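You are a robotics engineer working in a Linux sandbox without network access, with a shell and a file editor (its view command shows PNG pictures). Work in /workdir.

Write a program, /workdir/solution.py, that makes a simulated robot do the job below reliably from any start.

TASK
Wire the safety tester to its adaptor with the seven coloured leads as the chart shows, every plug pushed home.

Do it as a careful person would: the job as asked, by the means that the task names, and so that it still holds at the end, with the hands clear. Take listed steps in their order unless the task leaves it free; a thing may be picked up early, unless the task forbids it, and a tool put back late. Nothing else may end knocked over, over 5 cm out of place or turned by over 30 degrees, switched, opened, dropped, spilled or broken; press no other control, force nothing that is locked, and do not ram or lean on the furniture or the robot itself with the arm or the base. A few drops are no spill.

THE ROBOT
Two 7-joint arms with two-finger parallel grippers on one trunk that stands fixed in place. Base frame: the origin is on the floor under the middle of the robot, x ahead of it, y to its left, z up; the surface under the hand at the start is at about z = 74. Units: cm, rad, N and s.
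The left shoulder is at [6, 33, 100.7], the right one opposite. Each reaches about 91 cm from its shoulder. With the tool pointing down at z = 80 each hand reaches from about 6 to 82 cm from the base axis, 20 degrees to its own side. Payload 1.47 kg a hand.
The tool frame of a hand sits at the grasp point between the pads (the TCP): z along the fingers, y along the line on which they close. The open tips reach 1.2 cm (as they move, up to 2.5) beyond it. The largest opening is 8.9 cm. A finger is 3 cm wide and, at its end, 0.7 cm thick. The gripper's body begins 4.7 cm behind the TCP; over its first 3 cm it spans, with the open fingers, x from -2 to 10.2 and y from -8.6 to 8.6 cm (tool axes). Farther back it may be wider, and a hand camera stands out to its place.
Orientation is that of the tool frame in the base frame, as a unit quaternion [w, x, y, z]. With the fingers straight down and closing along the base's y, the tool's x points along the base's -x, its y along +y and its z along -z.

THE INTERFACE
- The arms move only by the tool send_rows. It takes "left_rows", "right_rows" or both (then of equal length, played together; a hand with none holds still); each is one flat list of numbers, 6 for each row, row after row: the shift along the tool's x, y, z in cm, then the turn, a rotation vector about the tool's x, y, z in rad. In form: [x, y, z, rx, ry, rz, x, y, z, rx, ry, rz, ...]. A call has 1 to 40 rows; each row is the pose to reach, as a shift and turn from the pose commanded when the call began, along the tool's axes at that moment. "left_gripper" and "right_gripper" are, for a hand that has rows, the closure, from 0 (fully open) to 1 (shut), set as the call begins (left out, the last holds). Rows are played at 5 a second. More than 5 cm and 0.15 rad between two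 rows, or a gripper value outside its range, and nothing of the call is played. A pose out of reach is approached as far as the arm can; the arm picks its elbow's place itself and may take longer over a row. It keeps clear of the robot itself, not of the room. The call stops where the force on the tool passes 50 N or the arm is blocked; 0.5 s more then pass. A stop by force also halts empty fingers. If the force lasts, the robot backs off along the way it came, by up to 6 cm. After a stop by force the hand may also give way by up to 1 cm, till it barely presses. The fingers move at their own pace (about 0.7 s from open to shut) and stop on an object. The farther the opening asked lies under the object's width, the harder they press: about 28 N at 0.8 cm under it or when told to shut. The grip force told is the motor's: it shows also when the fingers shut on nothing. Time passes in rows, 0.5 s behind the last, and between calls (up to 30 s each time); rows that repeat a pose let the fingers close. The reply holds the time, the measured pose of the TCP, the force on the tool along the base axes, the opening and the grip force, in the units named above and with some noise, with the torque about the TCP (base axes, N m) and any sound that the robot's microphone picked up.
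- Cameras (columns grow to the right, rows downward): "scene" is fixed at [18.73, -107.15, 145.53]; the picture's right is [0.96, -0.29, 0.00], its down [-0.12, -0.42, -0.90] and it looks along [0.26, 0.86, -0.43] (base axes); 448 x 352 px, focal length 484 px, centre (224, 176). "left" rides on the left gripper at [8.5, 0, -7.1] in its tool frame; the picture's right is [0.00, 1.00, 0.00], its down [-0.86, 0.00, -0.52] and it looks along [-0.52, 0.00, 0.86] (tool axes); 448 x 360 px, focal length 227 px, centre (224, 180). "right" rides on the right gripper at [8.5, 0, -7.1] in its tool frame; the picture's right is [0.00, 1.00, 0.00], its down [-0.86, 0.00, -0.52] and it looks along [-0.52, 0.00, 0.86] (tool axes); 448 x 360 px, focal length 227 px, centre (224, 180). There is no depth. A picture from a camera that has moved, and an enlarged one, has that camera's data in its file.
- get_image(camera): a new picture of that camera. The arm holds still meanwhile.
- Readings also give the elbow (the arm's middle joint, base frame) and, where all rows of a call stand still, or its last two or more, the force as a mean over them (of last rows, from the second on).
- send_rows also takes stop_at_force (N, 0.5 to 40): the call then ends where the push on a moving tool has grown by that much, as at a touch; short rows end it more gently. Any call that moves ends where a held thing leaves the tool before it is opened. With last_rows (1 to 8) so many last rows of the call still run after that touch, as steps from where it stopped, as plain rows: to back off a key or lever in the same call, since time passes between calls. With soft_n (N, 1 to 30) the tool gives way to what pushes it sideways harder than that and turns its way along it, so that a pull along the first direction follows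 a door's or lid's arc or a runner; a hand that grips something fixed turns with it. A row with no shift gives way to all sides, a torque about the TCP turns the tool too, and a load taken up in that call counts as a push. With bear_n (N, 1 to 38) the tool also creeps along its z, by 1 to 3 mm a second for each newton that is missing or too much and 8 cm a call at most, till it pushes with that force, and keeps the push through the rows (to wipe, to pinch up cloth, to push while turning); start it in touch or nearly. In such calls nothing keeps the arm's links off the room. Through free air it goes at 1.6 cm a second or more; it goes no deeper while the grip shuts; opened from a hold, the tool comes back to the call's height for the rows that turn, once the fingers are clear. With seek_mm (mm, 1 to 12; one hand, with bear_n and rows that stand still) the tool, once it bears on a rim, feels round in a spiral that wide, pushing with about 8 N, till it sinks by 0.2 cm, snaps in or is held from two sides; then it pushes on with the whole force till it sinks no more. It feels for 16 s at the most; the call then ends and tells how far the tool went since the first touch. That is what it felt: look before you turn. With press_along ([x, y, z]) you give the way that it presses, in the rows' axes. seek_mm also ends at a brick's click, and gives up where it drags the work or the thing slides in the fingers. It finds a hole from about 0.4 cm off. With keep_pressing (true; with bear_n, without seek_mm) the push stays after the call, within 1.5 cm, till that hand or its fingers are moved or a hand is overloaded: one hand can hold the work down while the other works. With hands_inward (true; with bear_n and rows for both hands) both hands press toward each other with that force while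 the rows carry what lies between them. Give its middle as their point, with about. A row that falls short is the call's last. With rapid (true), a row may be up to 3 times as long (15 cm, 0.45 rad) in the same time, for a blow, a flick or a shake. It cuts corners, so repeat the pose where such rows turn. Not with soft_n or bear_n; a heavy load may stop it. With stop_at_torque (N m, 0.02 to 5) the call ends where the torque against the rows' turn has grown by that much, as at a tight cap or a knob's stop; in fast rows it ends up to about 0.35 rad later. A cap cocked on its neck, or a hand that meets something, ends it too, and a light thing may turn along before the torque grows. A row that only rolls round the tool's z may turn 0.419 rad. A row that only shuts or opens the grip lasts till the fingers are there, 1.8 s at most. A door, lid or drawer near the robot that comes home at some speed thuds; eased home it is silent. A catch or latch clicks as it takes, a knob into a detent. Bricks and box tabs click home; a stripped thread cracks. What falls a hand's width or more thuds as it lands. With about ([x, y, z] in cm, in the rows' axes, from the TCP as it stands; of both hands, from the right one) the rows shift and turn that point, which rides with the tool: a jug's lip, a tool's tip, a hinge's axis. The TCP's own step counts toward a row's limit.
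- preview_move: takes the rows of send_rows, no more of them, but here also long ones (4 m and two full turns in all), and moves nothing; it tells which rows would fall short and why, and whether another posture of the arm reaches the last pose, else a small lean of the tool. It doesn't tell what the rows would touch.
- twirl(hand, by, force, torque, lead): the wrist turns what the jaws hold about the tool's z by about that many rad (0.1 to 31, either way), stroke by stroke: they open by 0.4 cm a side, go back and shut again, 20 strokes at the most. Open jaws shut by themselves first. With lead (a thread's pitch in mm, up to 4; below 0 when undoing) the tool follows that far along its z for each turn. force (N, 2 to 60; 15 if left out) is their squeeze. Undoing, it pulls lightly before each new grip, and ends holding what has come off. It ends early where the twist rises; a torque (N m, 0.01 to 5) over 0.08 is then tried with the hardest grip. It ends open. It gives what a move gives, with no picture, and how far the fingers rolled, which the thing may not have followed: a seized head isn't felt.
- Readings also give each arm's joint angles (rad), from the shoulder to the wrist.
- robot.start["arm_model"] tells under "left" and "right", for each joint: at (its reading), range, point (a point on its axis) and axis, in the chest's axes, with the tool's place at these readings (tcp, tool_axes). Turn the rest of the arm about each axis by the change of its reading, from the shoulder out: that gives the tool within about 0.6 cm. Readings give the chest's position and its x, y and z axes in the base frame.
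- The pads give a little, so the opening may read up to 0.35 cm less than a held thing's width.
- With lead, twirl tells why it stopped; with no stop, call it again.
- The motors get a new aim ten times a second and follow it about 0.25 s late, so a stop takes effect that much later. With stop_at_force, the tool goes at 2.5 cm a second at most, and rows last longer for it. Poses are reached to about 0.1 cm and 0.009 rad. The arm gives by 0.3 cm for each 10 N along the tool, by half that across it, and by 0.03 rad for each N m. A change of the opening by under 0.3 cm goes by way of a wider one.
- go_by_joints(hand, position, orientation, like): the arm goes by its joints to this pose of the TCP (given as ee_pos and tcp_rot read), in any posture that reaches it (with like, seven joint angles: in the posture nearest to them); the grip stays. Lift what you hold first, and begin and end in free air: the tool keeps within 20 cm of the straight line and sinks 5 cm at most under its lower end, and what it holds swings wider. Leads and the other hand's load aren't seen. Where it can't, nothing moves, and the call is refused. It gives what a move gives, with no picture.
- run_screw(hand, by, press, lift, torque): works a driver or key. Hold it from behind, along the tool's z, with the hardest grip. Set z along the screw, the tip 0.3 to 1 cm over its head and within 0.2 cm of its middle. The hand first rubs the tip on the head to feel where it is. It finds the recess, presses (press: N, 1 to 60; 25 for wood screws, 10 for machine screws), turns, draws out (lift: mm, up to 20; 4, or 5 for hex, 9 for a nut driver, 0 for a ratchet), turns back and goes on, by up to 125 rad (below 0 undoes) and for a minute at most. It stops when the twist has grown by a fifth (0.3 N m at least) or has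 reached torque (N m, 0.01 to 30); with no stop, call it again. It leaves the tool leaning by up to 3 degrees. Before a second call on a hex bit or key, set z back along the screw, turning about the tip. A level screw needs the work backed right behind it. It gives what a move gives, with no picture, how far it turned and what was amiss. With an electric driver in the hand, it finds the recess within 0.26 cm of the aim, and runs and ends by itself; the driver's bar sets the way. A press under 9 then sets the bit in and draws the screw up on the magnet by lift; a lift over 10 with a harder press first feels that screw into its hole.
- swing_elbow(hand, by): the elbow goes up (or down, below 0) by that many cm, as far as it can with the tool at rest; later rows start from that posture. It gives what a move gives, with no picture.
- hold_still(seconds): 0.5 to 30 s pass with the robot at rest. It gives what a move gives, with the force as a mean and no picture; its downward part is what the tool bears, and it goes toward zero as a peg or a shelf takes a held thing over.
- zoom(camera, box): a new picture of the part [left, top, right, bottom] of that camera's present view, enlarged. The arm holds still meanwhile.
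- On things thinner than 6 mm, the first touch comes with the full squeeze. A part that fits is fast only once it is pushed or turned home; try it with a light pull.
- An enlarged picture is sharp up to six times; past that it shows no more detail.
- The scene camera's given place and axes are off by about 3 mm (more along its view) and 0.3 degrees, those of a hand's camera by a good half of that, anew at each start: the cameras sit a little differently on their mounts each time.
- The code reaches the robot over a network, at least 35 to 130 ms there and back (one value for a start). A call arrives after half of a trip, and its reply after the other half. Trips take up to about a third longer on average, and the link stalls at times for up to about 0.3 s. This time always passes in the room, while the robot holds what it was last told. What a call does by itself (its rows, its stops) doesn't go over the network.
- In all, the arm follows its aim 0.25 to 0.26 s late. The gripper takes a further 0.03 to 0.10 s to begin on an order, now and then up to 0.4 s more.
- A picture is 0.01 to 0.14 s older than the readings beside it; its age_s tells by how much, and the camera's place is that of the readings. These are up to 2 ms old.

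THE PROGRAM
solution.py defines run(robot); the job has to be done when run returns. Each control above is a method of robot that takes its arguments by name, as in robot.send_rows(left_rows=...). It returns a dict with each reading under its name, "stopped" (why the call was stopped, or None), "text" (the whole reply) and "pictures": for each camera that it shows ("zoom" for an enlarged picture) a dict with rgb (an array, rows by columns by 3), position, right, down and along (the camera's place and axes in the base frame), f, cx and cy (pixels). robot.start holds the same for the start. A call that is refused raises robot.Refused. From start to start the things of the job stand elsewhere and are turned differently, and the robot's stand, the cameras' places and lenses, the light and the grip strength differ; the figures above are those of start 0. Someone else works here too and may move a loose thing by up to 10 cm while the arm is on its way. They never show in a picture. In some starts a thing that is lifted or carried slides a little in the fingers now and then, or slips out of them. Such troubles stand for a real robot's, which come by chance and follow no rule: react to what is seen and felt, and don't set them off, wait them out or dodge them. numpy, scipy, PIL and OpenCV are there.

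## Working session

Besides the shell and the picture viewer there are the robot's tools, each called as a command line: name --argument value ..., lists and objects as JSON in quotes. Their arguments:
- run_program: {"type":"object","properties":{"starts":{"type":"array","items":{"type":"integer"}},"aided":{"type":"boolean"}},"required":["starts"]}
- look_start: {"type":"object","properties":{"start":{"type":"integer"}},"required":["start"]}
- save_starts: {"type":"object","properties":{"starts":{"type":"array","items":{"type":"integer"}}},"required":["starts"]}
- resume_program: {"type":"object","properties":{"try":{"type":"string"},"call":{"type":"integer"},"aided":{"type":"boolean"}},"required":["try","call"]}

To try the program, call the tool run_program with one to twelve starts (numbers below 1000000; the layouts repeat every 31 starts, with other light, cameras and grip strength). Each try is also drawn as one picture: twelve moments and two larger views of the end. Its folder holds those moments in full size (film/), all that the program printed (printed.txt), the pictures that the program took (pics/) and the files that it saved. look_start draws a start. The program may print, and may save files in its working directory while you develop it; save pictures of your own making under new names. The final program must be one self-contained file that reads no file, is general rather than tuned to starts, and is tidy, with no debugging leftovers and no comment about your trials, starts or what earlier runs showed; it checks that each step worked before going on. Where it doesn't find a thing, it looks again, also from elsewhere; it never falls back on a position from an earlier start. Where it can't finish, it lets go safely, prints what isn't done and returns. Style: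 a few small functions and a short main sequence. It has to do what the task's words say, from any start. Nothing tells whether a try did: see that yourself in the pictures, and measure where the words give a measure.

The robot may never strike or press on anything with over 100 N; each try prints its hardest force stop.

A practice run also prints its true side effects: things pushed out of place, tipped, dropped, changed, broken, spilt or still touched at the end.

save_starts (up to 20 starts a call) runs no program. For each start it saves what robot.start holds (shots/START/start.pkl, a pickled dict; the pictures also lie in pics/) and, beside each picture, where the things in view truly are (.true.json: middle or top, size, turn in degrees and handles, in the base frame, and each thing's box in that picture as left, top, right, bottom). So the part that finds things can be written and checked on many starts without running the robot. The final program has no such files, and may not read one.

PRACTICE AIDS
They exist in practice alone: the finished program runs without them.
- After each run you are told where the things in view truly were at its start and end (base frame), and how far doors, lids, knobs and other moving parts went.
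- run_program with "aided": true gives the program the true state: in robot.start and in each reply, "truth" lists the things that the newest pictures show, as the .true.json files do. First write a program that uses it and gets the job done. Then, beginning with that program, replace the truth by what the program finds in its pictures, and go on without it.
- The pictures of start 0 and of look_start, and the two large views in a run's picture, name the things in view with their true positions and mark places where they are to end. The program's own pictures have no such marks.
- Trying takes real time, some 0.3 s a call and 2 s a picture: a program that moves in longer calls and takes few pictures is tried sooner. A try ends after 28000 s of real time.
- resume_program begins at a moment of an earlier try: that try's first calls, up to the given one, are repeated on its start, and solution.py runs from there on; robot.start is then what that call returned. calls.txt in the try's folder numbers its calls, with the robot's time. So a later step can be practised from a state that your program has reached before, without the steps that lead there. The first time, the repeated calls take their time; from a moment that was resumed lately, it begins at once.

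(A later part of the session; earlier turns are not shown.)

View /workdir/tmp/a.png

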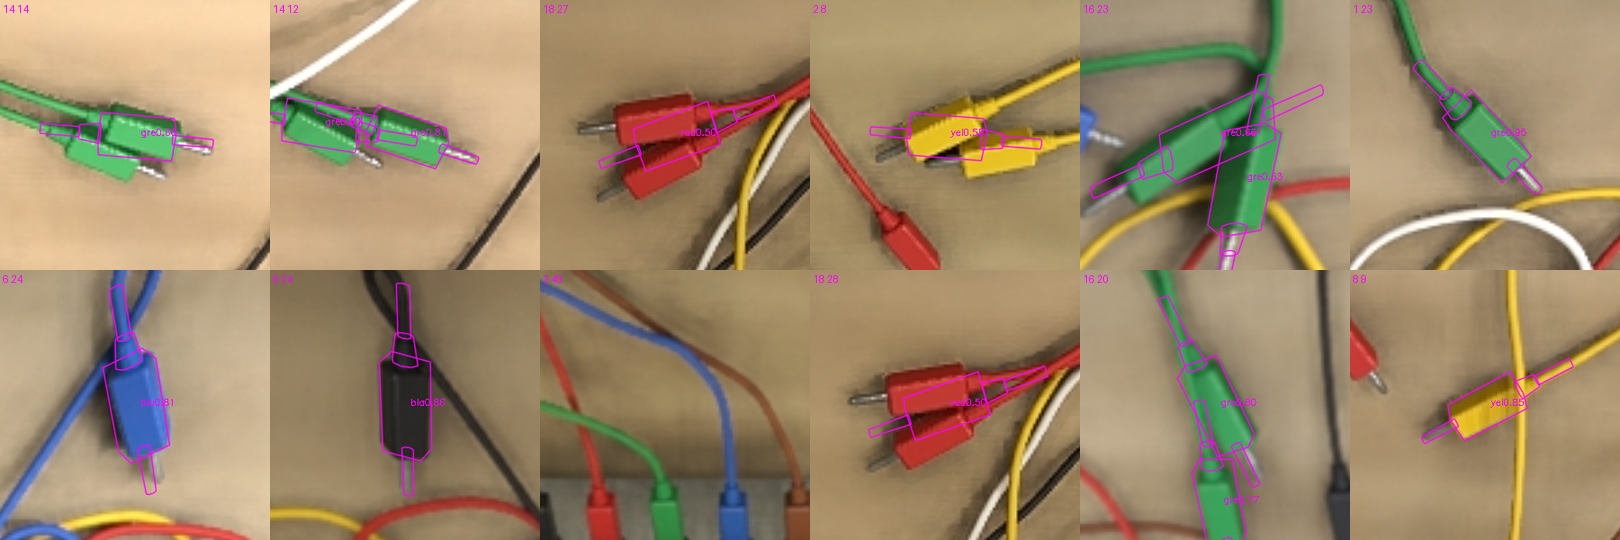

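```bash
cd /workdir && wc -l src/* && cat src/10_head.py src/20_see.py
```

```text
  101 src/10_head.py
  341 src/20_see.py
  216 src/30_move.py
  229 src/40_plan.py
  262 src/50_job.py
 1149 total
"""Wires the safety tester to its adaptor with the seven leads.

The leads lie in a row and are wired from the inside of that row outward. Plugs that an earlier
lead's cable would bury are first swung aside. Each plug is found with the hand cameras, carried
over and pushed in until it snaps home. One that no single hand can take all the way is passed on
over the bench, a hemmed-in one is drawn into the open. At the end every plug is pressed once more.
Lengths are in cm and angles in rad; a hand's pose is (x, y, z, yaw, lean).
"""
from collections import Counter
from contextlib import suppress
from functools import cached_property

import cv2
import numpy as np
from scipy.ndimage import map_coordinates, maximum_filter
from scipy.optimize import least_squares
from scipy.sparse.csgraph import breadth_first_order, minimum_spanning_tree
from scipy.spatial import KDTree
from scipy.spatial.transform import Rotation

# The chart: each lead's socket on the tester (L N PE HV RET TA TB) and on the adaptor (1 to 7).
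TESTER = ("L", "N", "PE", "HV", "RET", "TA", "TB")
CHART = {"brown": ("L", 3), "blue": ("N", 1), "green": ("PE", 5), "red": ("HV", 2),
         "black": ("RET", 7), "yellow": ("TA", 4), "white": ("TB", 6)}
HANDS = ("left", "right")
SIDE = {"left": 1, "right": -1}
OTHER = {"left": "right", "right": "left"}

# The boxes.
BENCH_Z = 74.0
SOCKET_PITCH, SOCKET_RISE, ROW_OFFSET = 2.8, 4.5, 12.0
SOCKET_Z = BENCH_Z + SOCKET_RISE
BOX_NAME = {"left": "tester", "right": "adaptor"}
BOX_HEIGHT = {"left": 12.2, "right": 9.0}
BOX_HALF_WIDTH, BOX_DEPTH = 11.3, 17.0

# A plug, measured from the middle of its body.
BODY_HALF, PIN = 1.38, 1.5
PLUG_Z, CABLE_Z = BENCH_Z + 0.6, BENCH_Z + 0.25

# The lead colours and bare metal, as log ratios of red, green and blue to the bench's wood.
TINTS = {"brown": (-0.13, -0.47, -0.57), "blue": (-1.02, -0.32, 0.54), "green": (-0.87, 0.13, -0.20),
         "red": (0.22, -0.79, -0.61), "black": (-0.95, -0.82, -0.58), "yellow": (0.30, 0.27, -0.68),
         "white": (0.30, 0.42, 0.66), "grey": (-0.22, -0.12, 0.06)}
MAY_LOOK_GREY = ("black", "white")

# The gripper.
FULL_OPENING, FINGER_REACH = 8.9, 2.5
WORK_GAP, RELEASE_GAP, WIDE_GAP = 2.4, 2.0, 6.0
CABLE_WIDTH, BODY_WIDTH, BODY_DIAGONAL = (0.1, 0.55), (1.0, 1.35), (1.6, 1.8)
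GRIP_BACK = 1.3
PICK_Z = BENCH_Z + FINGER_REACH + 0.4
PINCH_Z = BENCH_Z + FINGER_REACH + 0.12
HOVER_Z, CLEAR_Z = BENCH_Z + 12.5, BENCH_Z + 17

# Forces in N: one that ends a guarded move before a plug can pop out, and two that seat a plug.
GENTLE, FIRM, HARD = 5, 17, 22

# A cable's length, how far apart its plugs may be before one drags the other, and how far behind
# a plug it stays put when the plug is swung.
CABLE, SLACK, LEG = 43.0, 39.0, 17.0

# The arms, with the tool pointing down.
SHOULDER, NEAREST = (6.0, 33.0), 24.0
EASY_TURN, MOST_TURN, MOST_SKEW = 0.15, 4.5, 0.3
EASY_POSTURE = [0.35, -0.6, 0.25, 2.2, 0.1, 1.5, -2.6]


def heading(yaw):
    return np.array([np.cos(yaw), np.sin(yaw), 0.0])


def turned(yaw, pitch=0.0):
    """Axes that point along yaw, raised at the front by pitch."""
    c, s, p, q = np.cos(yaw), np.sin(yaw), np.cos(pitch), np.sin(pitch)
    return np.array([[c * p, -s, -c * q], [s * p, c, -s * q], [q, 0.0, p]])


def wrap(angle):
    return (angle + np.pi) % (2 * np.pi) - np.pi


def lattice(xs, ys, zs):
    return np.stack(np.meshgrid(xs, ys, zs, indexing="ij"), -1).astype(float)


def corners(xs, ys, zs):
    return lattice(xs, ys, zs).reshape(-1, 3)


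def span(low, high, step):
    return np.linspace(low, high, round((high - low) / step) + 1)


def within(value, *ranges):
    return any(low < value < high for low, high in ranges)


def apart(a, b):
    return np.linalg.norm((np.asarray(a) - b)[..., :2], axis=-1)



# ---------------------------------------------------------------- pictures

class View:
    """A hand camera's picture, with the part that the fingers and the boxes leave free."""

    def __init__(self, picture, pose, gap, boxes=()):
        self.rgb = np.asarray(picture["rgb"], np.float32)
        self.origin = np.array(picture["position"], float)
        self.axes = np.array([picture[k] for k in ("right", "down", "along")], float)
        self.focal = picture["f"]
        self.centre = np.array([picture["cx"], picture["cy"]]) - 0.5
        self.clear = np.ones(self.rgb.shape[:2], np.float32)
        for part in finger_parts(gap):
            self.hide(self.clear, pose[:3] + part @ turned(pose[3], pose[4]).T)
        self.open = self.clear.copy()
        for part in (part for box in boxes for part in box.parts()):
            self.hide(self.open, part)
        self.inset = cv2.distanceTransform(np.pad(self.open, 1).astype(np.uint8), cv2.DIST_L2, 3)[1:-1, 1:-1]

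    def project(self, points):
        local = (np.asarray(points, float) - self.origin) @ self.axes.T
        return self.centre + self.focal * local[..., :2] / np.maximum(local[..., 2:], 1.0)

    def hide(self, mask, points):
        cv2.fillConvexPoly(mask, cv2.convexHull(np.round(self.project(points)).astype(np.int32)), 0)

    def sample(self, image, points):
        u, v = np.moveaxis(self.project(points), -1, 0)
        return map_coordinates(image, [v, u], order=1)

    def sharpness(self, points):
        """Pixels to a cm at these points; less near the rim of the free part, 0 beyond it."""
        return np.minimum(self.focal / np.linalg.norm(points - self.origin, axis=-1), self.sample(self.inset, points) / 3)

    @cached_property
    def shares(self):
        return classify(self.rgb, self.open > 0, self.focal / 20)


def finger_parts(gap):
    """Convex parts of both fingers and their linkage, in the axes of turned()."""
    parts = [corners((-2.2, 2.0), (-12, 12), (3.6, 5.0))]
    for side in (1, -1):
        across = side * (gap / 2 + np.array([-0.2, 0.95, 1.45, 2.2, 4.2]))
        parts += [corners((-1.65, 1.65), across[[0, 1]], (-2.65, 2.0)),
                  corners((-1.6, 1.6), across[[0, 2]], (-0.9, 2.0)),
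                  np.vstack([corners((-1.9, 1.9), across[[0, 3]], (0.4,)),
                             corners((-2.0, 2.0), across[[0, 4]], (4.0,))])]
    return parts


def chroma(logs):
    return np.stack([logs[0] - logs[1], logs[2] - logs[1]])


def wood_colour(logs, usable, reach):
    """The colour that bare wood has around each pixel."""
    hue = chroma(logs)
    woody = usable & (np.abs(hue[0] - 0.15) < 0.15) & (np.abs(hue[1] + 0.28) < 0.17) & (logs[1] > 3.9)
    if woody.sum() > 100:
        woody &= np.linalg.norm(hue - np.median(hue[:, woody], 1)[:, None, None], axis=0) < 0.08

    def blurred(image):
        small = cv2.resize(image, None, fx=0.25, fy=0.25, interpolation=cv2.INTER_AREA)
        return cv2.resize(cv2.GaussianBlur(small, (0, 0), reach / 4), image.shape[::-1]) + 0.01 * image.mean()

    weight = woody.astype(np.float32) + 1e-6
    return np.stack([blurred(plane * weight) / blurred(weight) for plane in logs])


def classify(rgb, usable, reach):
    """How much of each pixel is each tint, judged against the wood to cancel light and colour cast."""
    logs = np.moveaxis(np.log(cv2.GaussianBlur(rgb, (0, 0), 0.6) + 4), -1, 0).copy()
    wood = wood_colour(logs, usable, reach)
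    shares = {name: 0.0 for name in (*TINTS, "wood")}
    for name, part in [("wood", 1.0)] + [(name, part) for name in TINTS for part in (1.0, 0.5)]:
        tint = np.log(1 - part + part * np.exp(TINTS.get(name, (0, 0, 0)))).astype(np.float32)
        miss = logs - np.minimum(wood + tint[:, None, None], np.float32(np.log(259)))
        light = miss.mean(0)
        shade = {"wood": 0.3, "white": 0.22, "grey": 0.2}.get(name, 0.4)
        spread = float(0.05 + 0.14 * np.linalg.norm(chroma(tint)) + 0.13 * tint.mean() ** 2)
        cost = np.maximum(-light / shade, light / 0.2) ** 2 + (chroma(miss) ** 2).sum(0) / spread ** 2
        odds = part ** 2 * (1 + cost / 12) ** -8
        shares[name] += odds * part
        shares["wood"] += odds * (1 - part)
    total = sum(shares.values())
    shares = {name: value / total for name, value in shares.items()}
    return {**shares, "leads": sum(shares[colour] for colour in CHART)}


# ---------------------------------------------------------------- the boxes

class Box:
    """The tester or the adaptor, given by the middle and the yaw of its row of sockets."""

    def __init__(self, side, middle, yaw=0.0):
        self.side, self.middle, self.yaw = side, np.array(middle, float), yaw
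        self.filled = set()

    def place(self, local):
        return self.middle + np.asarray(local, float) @ turned(self.yaw).T

    def sockets(self):
        return self.place(corners(0, SOCKET_PITCH * np.arange(3, -4, -1), 0))

    def socket(self, colour):
        name, number = CHART[colour]
        return self.sockets()[TESTER.index(name) if self.side == "left" else number - 1]

    def plug(self, colour):
        """A lead's plug as it sits when it is home."""
        return Plug(colour, self.socket(colour) - BODY_HALF * heading(self.yaw), self.yaw)

    def parts(self):
        """Convex outlines of the case and of the plugs in it."""
        half, top = BOX_HALF_WIDTH + 0.3, BOX_HEIGHT[self.side] + 0.3 - SOCKET_RISE
        case = self.place(corners((-0.3, BOX_DEPTH), (-half, half), (-SOCKET_RISE, top)))
        return [case] + [self.plug(colour).place(1.6 * BODY_SHAPE) for colour in self.filled]

    def distance(self, points):
        local = (points - self.middle) @ turned(self.yaw)
        beyond = np.stack([np.abs(local[..., 0] - BOX_DEPTH / 2) - BOX_DEPTH / 2,
                           np.abs(local[..., 1]) - BOX_HALF_WIDTH,
                           local[..., 2] + SOCKET_RISE - BOX_HEIGHT[self.side]], -1)
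        return np.linalg.norm(np.maximum(beyond, 0), axis=-1)


def spot_boxes(views):
    """Rough places of both boxes: where fourteen dark discs stand in line on a light panel."""
    grid = lattice(span(44, 82, 0.25), span(-48, 52, 0.2), SOCKET_Z)[:, :, 0]
    discs, seen = 0.0, 1e-3
    for view in views:
        light = np.log(view.rgb.mean(-1) + 10)
        inside = np.max([view.sample(light, grid + (0, *at))
                         for at in ((0.5, 0), (-0.5, 0), (0, 0.5), (0, -0.5))], 0)
        around = np.min([view.sample(light, grid + (0, *at)) for at in ((1.4, 0), (-1.4, 0), (0, -1.3))], 0)
        free = view.sample(view.clear, grid)
        discs, seen = discs + free * np.clip(around - inside, -0.1, 0.6), seen + free
    steps = [round((SIDE[side] * ROW_OFFSET + k * SOCKET_PITCH) / 0.2) for side in SIDE for k in range(-3, 4)]
    score = np.mean([np.roll(discs / seen, -step, 1) for step in steps], 0)
    i, j = np.unravel_index(score.argmax(), score.shape)
    if score[i, j] < 0.15:
        return None
    return {side: Box(side, grid[i, j] + (0, SIDE[side] * ROW_OFFSET, 0)) for side in SIDE}


def measure_box(view, box):
    """Fits the row of sockets to a close picture; None if the picture doesn't bear it out."""
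    grey = view.rgb.mean(-1)
    patch = corners(0, *[span(-1.2, 1.2, 0.04)] * 2) @ turned(box.yaw).T
    pixels = []
    for socket in box.sockets():
        for _ in range(6):
            level = view.sample(grey, socket + patch)
            dark, light = np.percentile(level, (10, 80))
            weight = np.clip((0.7 * light + 0.3 * dark - level) / (0.4 * (light - dark) + 1), 0, 1)
            weight *= np.linalg.norm(patch, axis=1) < 0.92
            socket = socket + weight @ patch / (weight.sum() + 1e-6)
        pixels.append(view.project(socket))
    fit = least_squares(lambda p: (view.project(Box(box.side, p[:3], p[3]).sockets()) - pixels).ravel(),
                        [*box.middle, box.yaw])
    error = np.abs(fit.fun).max() * np.linalg.norm(box.middle - view.origin) / view.focal
    if error > 0.12 or np.linalg.norm(fit.x[:3] - box.middle) > 1.5:
        return None
    return Box(box.side, (*fit.x[:2], SOCKET_Z), fit.x[3])


# ---------------------------------------------------------------- the leads

class Plug:
    """The middle of a plug's body, the way its pin points and how well a picture bore that out."""

    def __init__(self, colour, at, yaw, match=0.0):
        self.colour, self.at, self.yaw, self.match = colour, np.array(at, float), wrap(yaw), match

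    def place(self, local):
        return self.at + np.asarray(local, float) @ turned(self.yaw).T


def cone(start, end, first, last):
    ring = np.array([(0, np.cos(a), np.sin(a)) for a in np.arange(8) * np.pi / 4])
    return np.vstack([ring * first + (start, 0, 0), ring * last + (end, 0, 0)])


BODY_SHAPE = corners((-BODY_HALF, BODY_HALF), (-0.58, 0.58), (-0.55, 0.55))
TAIL_SHAPE = (cone(-BODY_HALF, -2.15, 0.38, 0.27), cone(-2.15, -3.6, 0.19, 0.19))
PIN_SHAPE = cone(BODY_HALF, BODY_HALF + PIN, 0.18, 0.15)


class Patch:
    """A square of a picture, seen as from straight above, on which a plug's outline is tried."""
    CELL, SIZE = 0.07, 160

    def __init__(self, view, at, colour, known):
        self.view, self.at = view, np.array(at, float)
        steps = (np.arange(self.SIZE) - self.SIZE / 2) * self.CELL
        grid = self.at + lattice(steps, steps, 0)[:, :, 0]
        seen = view.sample(view.open, grid)
        own, leads, grey = (seen * view.sample(view.shares[name], grid) for name in (colour, "leads", "grey"))
        self.body = own - (seen - leads) - 0.3 * (leads - own) + grey * (colour in MAY_LOOK_GREY)
        self.pin = 0.5 * grey - own
        for plug in known:
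            self.body[self.cover((1.1 * BODY_SHAPE, *TAIL_SHAPE), plug) > 0] = -0.3

    def cover(self, parts, plug):
        mask = np.zeros((self.SIZE, self.SIZE), np.uint8)
        for part in parts:
            rays = plug.place(part) - self.view.origin
            flat = self.view.origin + rays * (self.at[2] - self.view.origin[2]) / rays[:, 2:] - self.at
            cells = (flat[:, 1::-1] / self.CELL + self.SIZE / 2) * 16
            cv2.fillConvexPoly(mask, cv2.convexHull(cells.astype(np.int32)), 1, shift=4)
        return mask

    def score(self, plug):
        body = self.cover((BODY_SHAPE, *TAIL_SHAPE), plug)
        return self.body[body > 0].sum() + self.pin[self.cover([PIN_SHAPE], plug) > body].sum()

    def match(self, plug):
        """Near 1 where the body's outline is filled with the colour and its surroundings are not."""
        body = self.cover([BODY_SHAPE], plug)
        core, near, far = (cv2.erode(body, np.ones((3, 3))), *(cv2.dilate(body, np.ones((n, n))) for n in (7, 21)))
        return self.body[core > 0].mean() - np.maximum(self.body[far > near], 0).mean()


def climb(score, start, steps):
    """Pattern search for the highest score, with the steps halved three times."""
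    best, value = np.array(start, float), score(start)
    for halving in range(4):
        for _ in range(8):
            before = value
            for step in np.vstack([np.diag(steps), -np.diag(steps)]) / 2 ** halving:
                tried = score(best + step)
                if tried > value:
                    best, value = best + step, tried
            if value == before:
                break
    return value, tuple(best)


def fit_plug(view, colour, seed, known=()):
    """The plug that best explains a picture around a point, besides those already known."""
    patch = Patch(view, seed, colour, known)

    def posed(p):
        return Plug(colour, (p[0], p[1], seed[2]), p[2])

    def score(p):
        return patch.score(posed(p))

    rough = max((np.array([*seed[:2], yaw]) for yaw in np.arange(16) * np.pi / 8), key=score)
    plug = posed(max(climb(score, rough + (0, 0, flip), (0.3, 0.3, 0.16)) for flip in (0, np.pi))[1])
    plug.match = patch.match(plug)
    return plug


def distinct(fits):
    """The fits that are borne out and don't overlap a better one, the best first."""
    found = []
    for plug in sorted(fits, key=lambda plug: -plug.match):
        if plug.match > 0.35 and all(apart(plug.at, other.at) > 0.9 for other in found):
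            found.append(plug)
    return found


class Sight:
    """What several views show together; each point is taken from the one that shows it best."""
    CELL = 0.2

    def __init__(self, views, low, high, close=False):
        self.views, self.close, self.found = views, close, {}
        self.grid = lattice(*(span(a, b, self.CELL) for a, b in zip(low, high)), PLUG_Z)[:, :, 0]

    def best(self, points):
        """The number of the best view of each point, -1 if none shows it."""
        return np.argmax([np.full(points.shape[:-1], 1e-3)] + [view.sharpness(points) for view in self.views], 0) - 1

    def share(self, name, points, best=None):
        best = self.best(points) if best is None else best
        shares = np.zeros(best.shape, np.float32)
        for number, view in enumerate(self.views):
            shares[best == number] = view.sample(view.shares[name], points[best == number])
        return shares

    def foreign(self, colour, points):
        return self.share("leads", points) - self.share(colour, points)

    @cached_property
    def source(self):
        return self.best(self.grid)

    def plan(self, name):
        return self.share(name, self.grid, self.source)

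    @cached_property
    def bench(self):
        """The cells of the wooden top, the leads on it included; a close look shows nothing else."""
        if self.close:
            return np.ones(self.source.shape, np.uint8)
        wood = cv2.morphologyEx((self.plan("wood") > 0.6).astype(np.uint8), cv2.MORPH_OPEN, np.ones((15, 15)))
        if wood.any():
            cv2.fillConvexPoly(wood, cv2.convexHull(cv2.findNonZero(wood)), 1)
        return wood

    @cached_property
    def margin(self):
        """How far each cell lies inside the bench's edge."""
        return cv2.distanceTransform(np.pad(self.bench, 1), cv2.DIST_L2, 3)[1:-1, 1:-1] * self.CELL

    def margin_at(self, at):
        return map_coordinates(self.margin, ((at[:2] - self.grid[0, 0, :2]) / self.CELL)[:, None], order=0)[0]

    def fit(self, colour, seed, known=()):
        return fit_plug(self.views[max(self.best(seed[None])[0], 0)], colour, seed, known)

    def plugs(self, colour):
        """The plugs of a colour that lie on the bench, the best match first; a single one may touch its twin."""
        if colour not in self.found:
            tint = cv2.GaussianBlur(self.plan(colour) * self.bench, (0, 0), 2.4)
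            seeds = np.argwhere((tint == maximum_filter(tint, 9)) & (tint > 0.45))
            seeds = sorted(map(tuple, seeds), key=lambda seed: -tint[seed])[:6]
            found = distinct([self.fit(colour, self.grid[seed]) for seed in seeds])
            if len(found) == 1:
                beside = found[0].place([(0, 1.3, 0), (0, -1.3, 0), (2, 0, 0), (-2, 0, 0)])
                found = distinct(found + [self.fit(colour, seed, found) for seed in beside])
            self.found[colour] = found
        return self.found[colour]

    def far_end(self, colour, start):
        """Where a cable, traced from near a point across its gaps, ends: as a plug that points on."""
        cable = cv2.blur(self.plan(colour) * self.bench, (3, 3))[::3, ::3] > 0.25
        points = self.grid[::3, ::3][cable][:2000]
        points = points[(apart(points[:, None], points) < 2).sum(1) > 3]
        if len(points) < 8:
            return None
        gaps = apart(points[:, None], points)
        tree = minimum_spanning_tree(np.where(gaps < 15, gaps, 0))
        last = breadth_first_order(tree, apart(points, start).argmin(), directed=False)[0][-1]
        way = points[last] - points[gaps[last] < 4].mean(0)
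        return Plug(colour, points[last], np.arctan2(way[1], way[0]))
```

```bash
cd /workdir && cat src/30_move.py src/40_plan.py
```

```text
# ---------------------------------------------------------------- moving

def bearing(hand, at):
    """The way from a hand's shoulder to a point, and how far that is on the level."""
    dx, dy = at[0] - SHOULDER[0], at[1] - SIDE[hand] * SHOULDER[1]
    return np.arctan2(dy, dx), np.hypot(dx, dy)


def reach(z):
    """How far from its shoulder a hand gets at a height without quite stretching the arm."""
    return 7.6 + np.sqrt(max(63 ** 2 - (z - 76) ** 2, 0))


def wrist_turn(hand, pose):
    """How far a pose turns the wrist from near its stop; it has a whole turn's way from there."""
    return wrap(SIDE[hand] * (pose[3] - bearing(hand, pose)[0]) - 2) + 2


def reaches(hand, pose):
    return NEAREST < bearing(hand, pose)[1] < reach(pose[2]) and 0 < wrist_turn(hand, pose) < MOST_TURN


def pose_at(at, yaw=0.0, lean=0.0):
    return np.array([*at, yaw, lean], float)


def shifted(pose, ahead=0.0, left=0.0, up=0.0):
    return pose_at(pose[:3] + turned(pose[3]) @ (ahead, left, up), *pose[3:])


def at_height(pose, z):
    return shifted(pose, up=z - pose[2])


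def eased(hand, pose):
    """A pose, turned outward as far as it takes to keep the wrist off its stop."""
    return pose + (0, 0, 0, SIDE[hand] * max(EASY_TURN - wrist_turn(hand, pose), 0), 0)


def glide(hand, start, end, count):
    """So many poses on a straight way, with the wrist turning evenly and the hand kept within reach."""
    poses = np.linspace(start, end, count)
    for pose, turn in zip(poses, np.linspace(wrist_turn(hand, start), wrist_turn(hand, end), count)):
        way, far = bearing(hand, pose)
        pose[:4] = *pose[:3] - max(far - reach(pose[2]), 0) * heading(way), way + SIDE[hand] * turn
    return poses


def tool_axes(pose):
    return turned(pose[3], pose[4]) * (-1, 1, -1)


class Arms:
    """Moves the hands through poses and keeps the last readings."""

    def __init__(self, robot):
        self.robot, self.reading = robot, robot.start
        self.aim, self.goal = {}, {}
        self.wary = False       # while set, every move ends at a light pull
        self.strained = False   # set when a plug was heard to pop out or a move was stopped by force
        self.snapped = False    # set when a plug was heard to snap home
        self.resume()

    def ask(self, control, **arguments):
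        reply = getattr(self.robot, control)(**arguments)
        self.strained |= "pop" in reply["text"] or "limit" in (reply.get("stopped") or "")
        self.snapped |= "snap" in reply["text"]
        return reply

    def frame(self, hand):
        w, x, y, z = self.reading[f"{hand}_tcp_rot"]
        return np.array(self.reading[f"{hand}_ee_pos"]), Rotation.from_quat([x, y, z, w]).as_matrix()

    def pose(self, hand):
        at, axes = self.frame(hand)
        pose = pose_at(at, np.arctan2(-axes[0, 1], axes[1, 1]), np.arcsin(-axes[2, 0]))
        pose[3] = bearing(hand, at)[0] + SIDE[hand] * wrist_turn(hand, pose)
        return pose

    def gap(self, hand):
        return self.reading[f"{hand}_finger_gap"]

    def holds(self, hand):
        return CABLE_WIDTH[0] < self.gap(hand) < BODY_DIAGONAL[1]

    def resume(self, hands=HANDS):
        """Goes on from where the hands are, as the robot does after a stop."""
        for hand in hands:
            self.aim[hand], self.goal[hand] = self.frame(hand), self.pose(hand)

    def mend_posture(self, poses):
        """Takes an arm that is wound up or has its elbow out to a pose in free air, in an easy posture."""
        for hand, pose in poses.items():
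            joints = self.reading[f"{hand}_joint angles"]
            if (abs(joints[0] - EASY_POSTURE[0]) > 0.55 or joints[6] > 0) and self.goal[hand][2] > HOVER_Z:
                x, y, z, w = Rotation.from_matrix(tool_axes(pose)).as_quat().tolist()
                with suppress(self.robot.Refused):
                    self.reading = self.ask("go_by_joints", hand=hand, position=pose[:3].tolist(),
                                            orientation=[w, x, y, z], like=EASY_POSTURE)
                self.resume([hand])

    def steps(self, hand, waypoints, step):
        poses = [self.goal[hand]]
        for pose in waypoints:
            for count in range(2, 200):
                part = glide(hand, poses[-1], pose, count)[1:]
                strides = np.diff([poses[-1], *part], axis=0) / (step, step, step, 0.13, 0.13)
                if max(np.linalg.norm(kind, axis=1).max() for kind in np.split(strides, [3], 1)) <= 1:
                    break
            poses += list(part)
        return poses[1:]

    def send(self, poses, gap, options):
        """One call with a row for each pose; False if it was cut short."""
        call = options or ({"stop_at_force": GENTLE} if self.wary else {})
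        for hand, path in poses.items():
            at, axes = self.aim[hand]
            call = {**call, f"{hand}_rows": [float(value) for pose in path for value in (
                *axes.T @ (pose[:3] - at), *Rotation.from_matrix(axes.T @ tool_axes(pose)).as_rotvec())]}
            if gap is not None:
                call[f"{hand}_gripper"] = 1 - gap / FULL_OPENING
        self.reading = self.ask("send_rows", **call)
        for hand, path in poses.items():
            self.aim[hand], self.goal[hand] = (path[-1][:3], tool_axes(path[-1])), path[-1]
        short = [hand for hand in poses if self.reading["stopped"] or "bear_n" in options
                 or np.linalg.norm((self.pose(hand) - self.goal[hand]) * (1, 1, 1, 10, 10)) > 1.5]
        self.resume(short)
        return not short

    def move_both(self, waypoints, gap=None, step=4.5, **options):
        paths = {hand: self.steps(hand, poses, step) for hand, poses in waypoints.items()}
        count = max(map(len, paths.values()))
        paths = {hand: path + path[-1:] * (count - len(path)) for hand, path in paths.items()}
        return all(self.send({hand: path[i:i + 23] for hand, path in paths.items()}, gap, options)
                   for i in range(0, count, 23))

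    def move(self, hand, *waypoints, **options):
        return self.move_both({hand: waypoints}, **options)

    def approach(self, hand, *waypoints, **options):
        """Moves one hand while the other makes room for it."""
        other = OTHER[hand]
        aside, paths = self.raised(other), {hand: waypoints}
        room = max(SIDE[other] * pose[1] for pose in waypoints) + 30
        if SIDE[other] * aside[1] < room:
            paths[other] = [eased(other, pose_at((aside[0], SIDE[other] * room, aside[2]), 0, aside[4]))]
        return self.move_both(paths, **options)

    def raised(self, hand):
        return at_height(self.goal[hand], max(self.goal[hand][2], CLEAR_Z))

    def trim(self, hand, pose):
        """Takes out what the arm's friction left of the way to a pose."""
        miss = np.array(pose[:3]) - self.pose(hand)[:3]
        if np.abs(miss).max() > 0.12:
            self.move(hand, self.goal[hand] + (*miss, 0, 0))

    def close_on(self, hand, pose):
        """Comes down on a pose and, unless something is in the way, shuts the fingers; gives their gap."""
        self.move(hand, shifted(pose, up=5), shifted(pose, up=2.5))
        self.trim(hand, shifted(pose, up=2.5))
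        down = self.move(hand, at_height(self.goal[hand], pose[2]), stop_at_force=GENTLE)
        if down or self.pose(hand)[2] < pose[2] + 0.35:
            self.trim(hand, pose)
            self.move(hand, self.goal[hand], gap=0)
        NOTE('close_on gap %.2f' % self.gap(hand), self.reading[f"{hand}_force"])
        return self.gap(hand)

    def insert(self, hand, seat):
        """Feels a held plug into the socket ahead; true if it snapped home.

        A plug that jams half way in is held loosely for a moment, so that the socket sets it straight.
        """
        self.snapped = False
        self.move(hand, *[self.goal[hand]] * 3, bear_n=FIRM, press_along=[-1, 0, 0], seek_mm=7)
        ahead, left, up = (self.pose(hand) - seat)[:3] @ turned(seat[3])
        NOTE('seek', '-', '-', (self.pose(hand) - seat), self.snapped)
        if not self.snapped and self.holds(hand):
            if -1 < ahead < 0.1 and np.hypot(left, up) < 0.55:
                self.move(hand, self.goal[hand], gap=self.gap(hand) - 0.05)
                self.move(hand, shifted(seat, ahead))
                self.move(hand, self.goal[hand], gap=0)
            self.press(hand, seat, HARD)
        return self.snapped

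    def press(self, hand, seat, force):
        """Pushes a held plug straight on until it goes no farther."""
        self.move(hand, shifted(self.goal[hand], seat[0] + 1.1 - self.goal[hand][0]), step=0.15, stop_at_force=force)

    def let_go(self, hand, gap=WORK_GAP):
        """Opens the fingers and rises; if a cable has caught on them, goes back down and opens wide."""
        here = self.goal[hand]
        top, self.wary = at_height(here, CLEAR_Z + 10 * self.wary), False
        self.move(hand, here, gap=gap)
        for twist in (0, 0.8, -0.8):
            self.move(hand, shifted(here, up=2), top, stop_at_force=GENTLE)
            if not self.reading["stopped"]:
                return
            NOTE('hooked', twist)
            self.move(hand, eased(hand, shifted(here, up=3) + (0, 0, 0, twist, 0)), gap=WIDE_GAP, stop_at_force=FIRM)

    def park(self):
        """Sets down whatever a hand still holds and lifts both hands clear."""
        for hand in filter(self.holds, HANDS):
            self.move(hand, at_height(self.goal[hand], PICK_Z), stop_at_force=GENTLE)
            self.let_go(hand)
        self.move_both({hand: [self.raised(hand), REST[hand]] for hand in HANDS})

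    def look(self, hand, box, boxes=()):
        picture = self.ask("zoom", camera=hand, box=box)["pictures"]["zoom"]
        return View(picture, self.pose(hand), self.gap(hand), boxes)


REST = {hand: pose_at((42, SIDE[hand] * 20, BENCH_Z + 32)) for hand in HANDS}


# ---------------------------------------------------------------- planning

GRIPPER_SHAPE = np.vstack([corners((-1.6, 1.6), (-2.7, 2.7), (-2.5, 0)),
                           corners((-1, 1), (-6.5, -4.5, 4.5, 6.5), 4.2),
                           corners((-3, 0, 2.3), span(-5.2, 5.2, 2.6), (4.5, 8)),
                           corners((-10.3, -7, 3.5, 5.7), (-2, 0, 2), 7.6),
                           corners((-10.3, -7), (-1.5, 1.5), 4.7)])
SOCKET_ROOM = 8.0

# How near to a wired lead a loose plug may not stay, how far from it that plug is laid, and how
# much farther the outer one of a pair.
TOO_NEAR, ROOMY, OUTER = 3.5, 5.0, 4.5


def fits(hand, pose, boxes):
    """Whether a hand gets to a pose on the bench without touching a box or the plugs in it."""
    shape = pose[:3] + GRIPPER_SHAPE @ turned(pose[3]).T
    return reaches(hand, pose) and all(
        box.distance(shape).min() > 0.5 and all(apart(pose[:3], box.socket(lead)) > SOCKET_ROOM for lead in box.filled)
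        for box in boxes.values())


def grip_on(plug, flip=0.0):
    """The pose that holds a plug by the rear of its body, with the fingertips over lying cables."""
    return pose_at(plug.place((-GRIP_BACK, 0, PICK_Z - PLUG_Z)), plug.yaw + flip)


def ways_to(pose, boxes, skew=MOST_SKEW):
    """The ways to put a hand on a pose, as (hand, pose, flip): if need be a little askew or turned about."""
    ways = []
    for flip in (0, np.pi):
        for hand in sorted(HANDS, key=lambda hand: bearing(hand, pose)[1]):
            near = eased(hand, pose + (0, 0, 0, flip, 0))
            if abs(near[3] - pose[3] - flip) < skew and fits(hand, near, boxes):
                ways.append((hand, near, flip))
    return ways


def takers(seat):
    """The hands that reach a seated plug, the nearer first."""
    hands = sorted(HANDS, key=lambda hand: bearing(hand, seat)[1])
    return hands[:1] + [hand for hand in hands[1:] if bearing(hand, seat)[1] < reach(seat[2]) - 1.5]


def covered(sight, plug):
    """Whether other cables lie across a plug."""
    top = np.vstack([corners(span(-1.1, 1.1, 0.1), (-0.25, 0, 0.25), 0.55), corners(span(-2.8, -1.8, 0.05), 0, 0.1)])
    return (sight.foreign(plug.colour, plug.place(top)) > 0.6).mean() > 0.04


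def crowded(plug, plugs):
    """Whether a fingertip that grips a plug would come down on one of the others."""
    points = [other.place((along, 0, 0)) for other in plugs if apart(other.at, plug.at) > 0.5
              for along in (-1.3, 0, 1.3, 2.4)]
    local = np.abs((np.reshape(points, (-1, 3)) - grip_on(plug)[:3]) @ turned(plug.yaw))
    return ((local[:, 0] < 2.0) & (local[:, 1] < 2.45)).any()


def clutter(sight, colour, pose):
    """The share of the bench between and under the fingers that cables take, but for the one along their middle."""
    window = corners(span(-1.8, 1.8, 0.15), span(-2, 2, 0.15), CABLE_Z - pose[2])
    points = pose[:3] + window @ turned(pose[3]).T
    return (sight.share("leads", points) - sight.share(colour, points) * (np.abs(window[:, 1]) < 0.7) > 0.5).mean()


def follow(sight, plug, length=24):
    """Points a cm apart on a plug's cable, each with the way back and for how many cm it was only guessed."""
    at, yaw, turns, guessed = plug.place((-2.3, 0, CABLE_Z - PLUG_Z)), plug.yaw, span(-0.6, 0.6, 0.06), 0
    for _ in range(length):
        rays = at - np.array([np.outer(span(0.4, 2.4, 0.2), heading(yaw + turn)) for turn in turns])
        evidence = sight.share(plug.colour, rays).mean(1) - 0.2 * turns ** 2
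        guessed += evidence.max() < 0.1
        yaw += turns[evidence.argmax()]
        at = at - heading(yaw)
        yield at, yaw, guessed


def pinch_near(sight, colour, hand, pose, boxes):
    """The pose near a given one that has a cable, and no other, along the fingers; None if there is none."""
    def score(offset):
        near = shifted(pose, *offset[:2]) + (0, 0, 0, offset[2], 0)
        line = near[:3] + corners(span(-1.2, 1.2, 0.2), 0, CABLE_Z - PINCH_Z) @ turned(near[3]).T
        return sight.share(colour, line).mean() - 3 * clutter(sight, colour, near) - 0.05 * np.linalg.norm(offset), near

    scored = map(score, corners((-1.5, 0, 1.5), span(-2.7, 2.7, 0.18), span(-0.6, 0.6, 0.3)))
    return next((near for value, near in sorted(scored, key=lambda pair: -pair[0])
                 if value > 0.15 and fits(hand, near, boxes)), None)


def drape(boxes, colour):
    """Points that fill the part of the bench which a lead's cable encloses once both its plugs are in."""
    first, last = (boxes[side].socket(colour) for side in SIDE)
    sag = 0.59 * np.sqrt(CABLE ** 2 - apart(first, last) ** 2)
    t = span(0, 1, 0.025)[:, None]
    row = first + (last - first) * t * t * (3 - 2 * t)
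    return np.vstack(np.linspace(row, row - (3.5 + 3 * sag * t * (1 - t)) * heading(0), 16))[:, :2]


def clearance(boxes, colours, points):
    """How far points lie from what these leads enclose, and from the room a hand needs at their sockets."""
    clear = np.full(points.shape[:-1], np.inf)
    for colour in colours:
        clear = np.min([clear, KDTree(drape(boxes, colour)).query(points[..., :2])[0],
                        *(apart(points, box.socket(colour)) - 5 for box in boxes.values())], 0)
    return clear


def leeway(plug, socket, side, points):
    """How far points lie beside the way that a plug's cable takes to its socket, toward the other box."""
    way = socket - plug.place((-LEG, 0, 0))
    slope = way[1] / max(way[0], 15)
    offset = socket[1] - points[..., 1]
    return np.minimum(SIDE[side] * (offset + slope * (points[..., 0] - socket[0])) / np.hypot(1, slope),
                      SIDE[side] * offset + 3.5)


def inside_out(row):
    """Every order that begins anywhere in a row and goes on with the next one to either side."""
    if len(row) == 1:
        return [row]
    return [order + row[:1] for order in inside_out(row[1:])] + [order + row[-1:] for order in inside_out(row[:-1])]


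def wiring_order(boxes, plugs):
    """The order of the leads that takes the least swinging aside, and to which side each gives way."""
    middle = np.mean([box.middle[1] for box in boxes.values()])
    lane = {colour: np.mean([plug.place((-LEG / 2, 0, 0))[1] - middle for plug in plugs if plug.colour == colour]
                            or np.inf) for colour in CHART}
    buries = {colour: [plug for plug in plugs if clearance(boxes, [colour], plug.at) < TOO_NEAR] for colour in CHART}

    def sides(order):
        return {colour: 1 if lane[colour] > lane[order[0]] else -1 for colour in order}

    def effort(order):
        swung = {plug.colour for place, colour in enumerate(order) for plug in buries[colour]
                 if plug.colour in order[place + 1:]}
        loads = [sum(max(40 - away * lane[colour], 10) for colour in swung if sides(order)[colour] == away)
                 for away in (1, -1)]
        return np.linalg.norm(loads) + 0.1 * sum(abs(lane[colour]) for colour in order[:2])

    order = min(inside_out(sorted(CHART, key=lane.get)), key=effort)
    return order, sides(order)


class Errand:
    """A loose plug with the box that it belongs in, its lead's other plug and the leads that go in before.

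    With a side to give way to (1 or -1), the plug is to be swung out of their way rather than put in.
    """

    def __init__(self, sight, boxes, plug, side, partner, earlier, away=0):
        self.sight, self.boxes, self.plug, self.side = sight, boxes, plug, side
        self.colour, self.partner, self.earlier, self.away = plug.colour, partner, earlier, away
        self.socket, self.anchor = boxes[side].socket(plug.colour), plug.place((-LEG, 0, 0))
        self.takers = HANDS if away else takers(grip_on(boxes[side].plug(self.colour)))
        self.ready = not away and apart(partner.at, self.socket) < SLACK and leeway(plug, self.socket, side, partner.at) > 1.5

    def direct(self, hand, flip):
        return self.ready and hand in self.takers and not flip

    def grip(self):
        """The best way to take the plug, as (hand, flip); None if there is none."""
        ways = [(hand, flip) for hand, _, flip in ways_to(grip_on(self.plug), self.boxes)]
        return min(ways, default=None, key=lambda way: self.takers.index(way[0]) if self.direct(*way) else 2)

    def course(self, points):
        """The way from the cable's anchor to points."""
        return np.arctan2(points[..., 1] - self.anchor[1], points[..., 0] - self.anchor[0])

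    def open_places(self, toll, neatness):
        """Bare spots that no earlier lead will bury, the best first; neat ones leave the cable stretched."""
        sight, outward = self.sight, SIDE[self.side]
        taken = cv2.blur(sight.plan("leads") - 0.7 * sight.plan(self.colour), (31, 21))[::4, ::4]
        grid, margin = sight.grid[::4, ::4], sight.margin[::4, ::4]
        depth, y, leg = self.socket[0] - grid[..., 0], grid[..., 1], apart(grid, self.anchor)
        neighbours = [plug.at for colour in CHART for plug in sight.plugs(colour) if plug is not self.plug]
        wants = [(3, ROOMY + OUTER * (outward == self.away) - clearance(self.boxes, self.earlier, grid)),
                 (0.3, 9 - margin), (3, 5 - margin), (0.5, 12 - depth), (2, outward * (self.partner.at[1] - y) + 3),
                 (0.5, apart(grid, self.partner.at) - SLACK + 2), (0.6 * neatness, LEG - 1 - leg),
                 (0.2 * neatness, leg - LEG - 1), *((2, 5.5 - apart(grid, at)) for at in neighbours)]
        if self.away:
            wants += [(1, self.away * (self.plug.at[1] - y)),
                      (15 * neatness, outward * wrap(self.course(self.partner.at) - self.course(grid)) + 0.2)]
        else:
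            other = OTHER[self.side]
            wants += [(2, 5.5 - leeway(self.partner, self.boxes[other].socket(self.colour), other, grid))]
        cost = 20 * taken + toll * apart(grid, self.plug.at) + sum(weight * np.maximum(lack, 0) for weight, lack in wants)
        return grid.reshape(-1, 3)[np.argsort(cost, axis=None)[:1500]]

    def resting_pose(self, hand, flip):
        """Where a hand lays the plug down so that it can be taken to its socket from there."""
        laid = (Plug(self.colour, at, np.clip(self.course(at), -most, most))
                for at in self.open_places(0.12, 1) for most in (1.3, 1.0, 0.7, 0.4, 0))
        return next((grip_on(plug, flip) for plug in laid if fits(hand, grip_on(plug, flip), self.boxes)
                     and wrist_turn(hand, grip_on(plug, flip)) > EASY_TURN
                     and any(reaches(taker, shifted(grip_on(plug), 3)) for taker in self.takers)), None)

    def pinches(self, wish):
        """Free stretches of the cable about that far behind the plug, as (hand, pose, flip, length)."""
        options = []
        for length, (at, yaw, guessed) in enumerate(follow(self.sight, self.plug), 3):
            pose = pose_at((*at[:2], PINCH_Z), yaw)
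            cost = (60 * clutter(self.sight, self.colour, pose) + 0.2 * abs(length - wish) + 4 * guessed
                    + 3 * max(3 - self.sight.margin_at(at), 0))
            options += [(cost + 0.3 * way[2], *way, length) for way in ways_to(pose, self.boxes)]
        return [option[1:] for option in sorted(options, key=lambda option: option[0])]

    def tow_places(self, short):
        """Where to trail the plug: just a little back along its cable, or out to a bare spot."""
        if short:
            turns = sorted(span(-1.2, 1.2, 0.2), key=abs)
            return [self.plug.at - far * heading(self.plug.yaw + turn) for far in (4, 6, 8) for turn in turns]
        return [at for at in self.open_places(0.15, 0) if apart(at, self.plug.at) > (6 if self.plug.match else 12)]

    def tow(self, places, hand, pinch, flip, length):
        """The way of a hand that trails the plug, on that length of its cable, to the first place that will do."""
        start = eased(hand, shifted(pinch, -2 * np.cos(flip), up=2))
        for at in places:
            way = self.plug.at - at
            laid = Plug(self.colour, at, np.arctan2(way[1], way[0]))
            end = pose_at(laid.place((-length, 0, start[2] - PLUG_Z)), laid.yaw + flip)
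            if self.sight.margin_at(end) < 3 or not ways_to(grip_on(laid), self.boxes, skew=0.05):
                continue
            path = glide(hand, start, end, 6)
            if abs(path[-1, 3] - path[0, 3]) < 2.5 and all(fits(hand, pose, self.boxes) for pose in (*path, end)):
                return [start, shifted(end, up=-0.7)]
        return None
```

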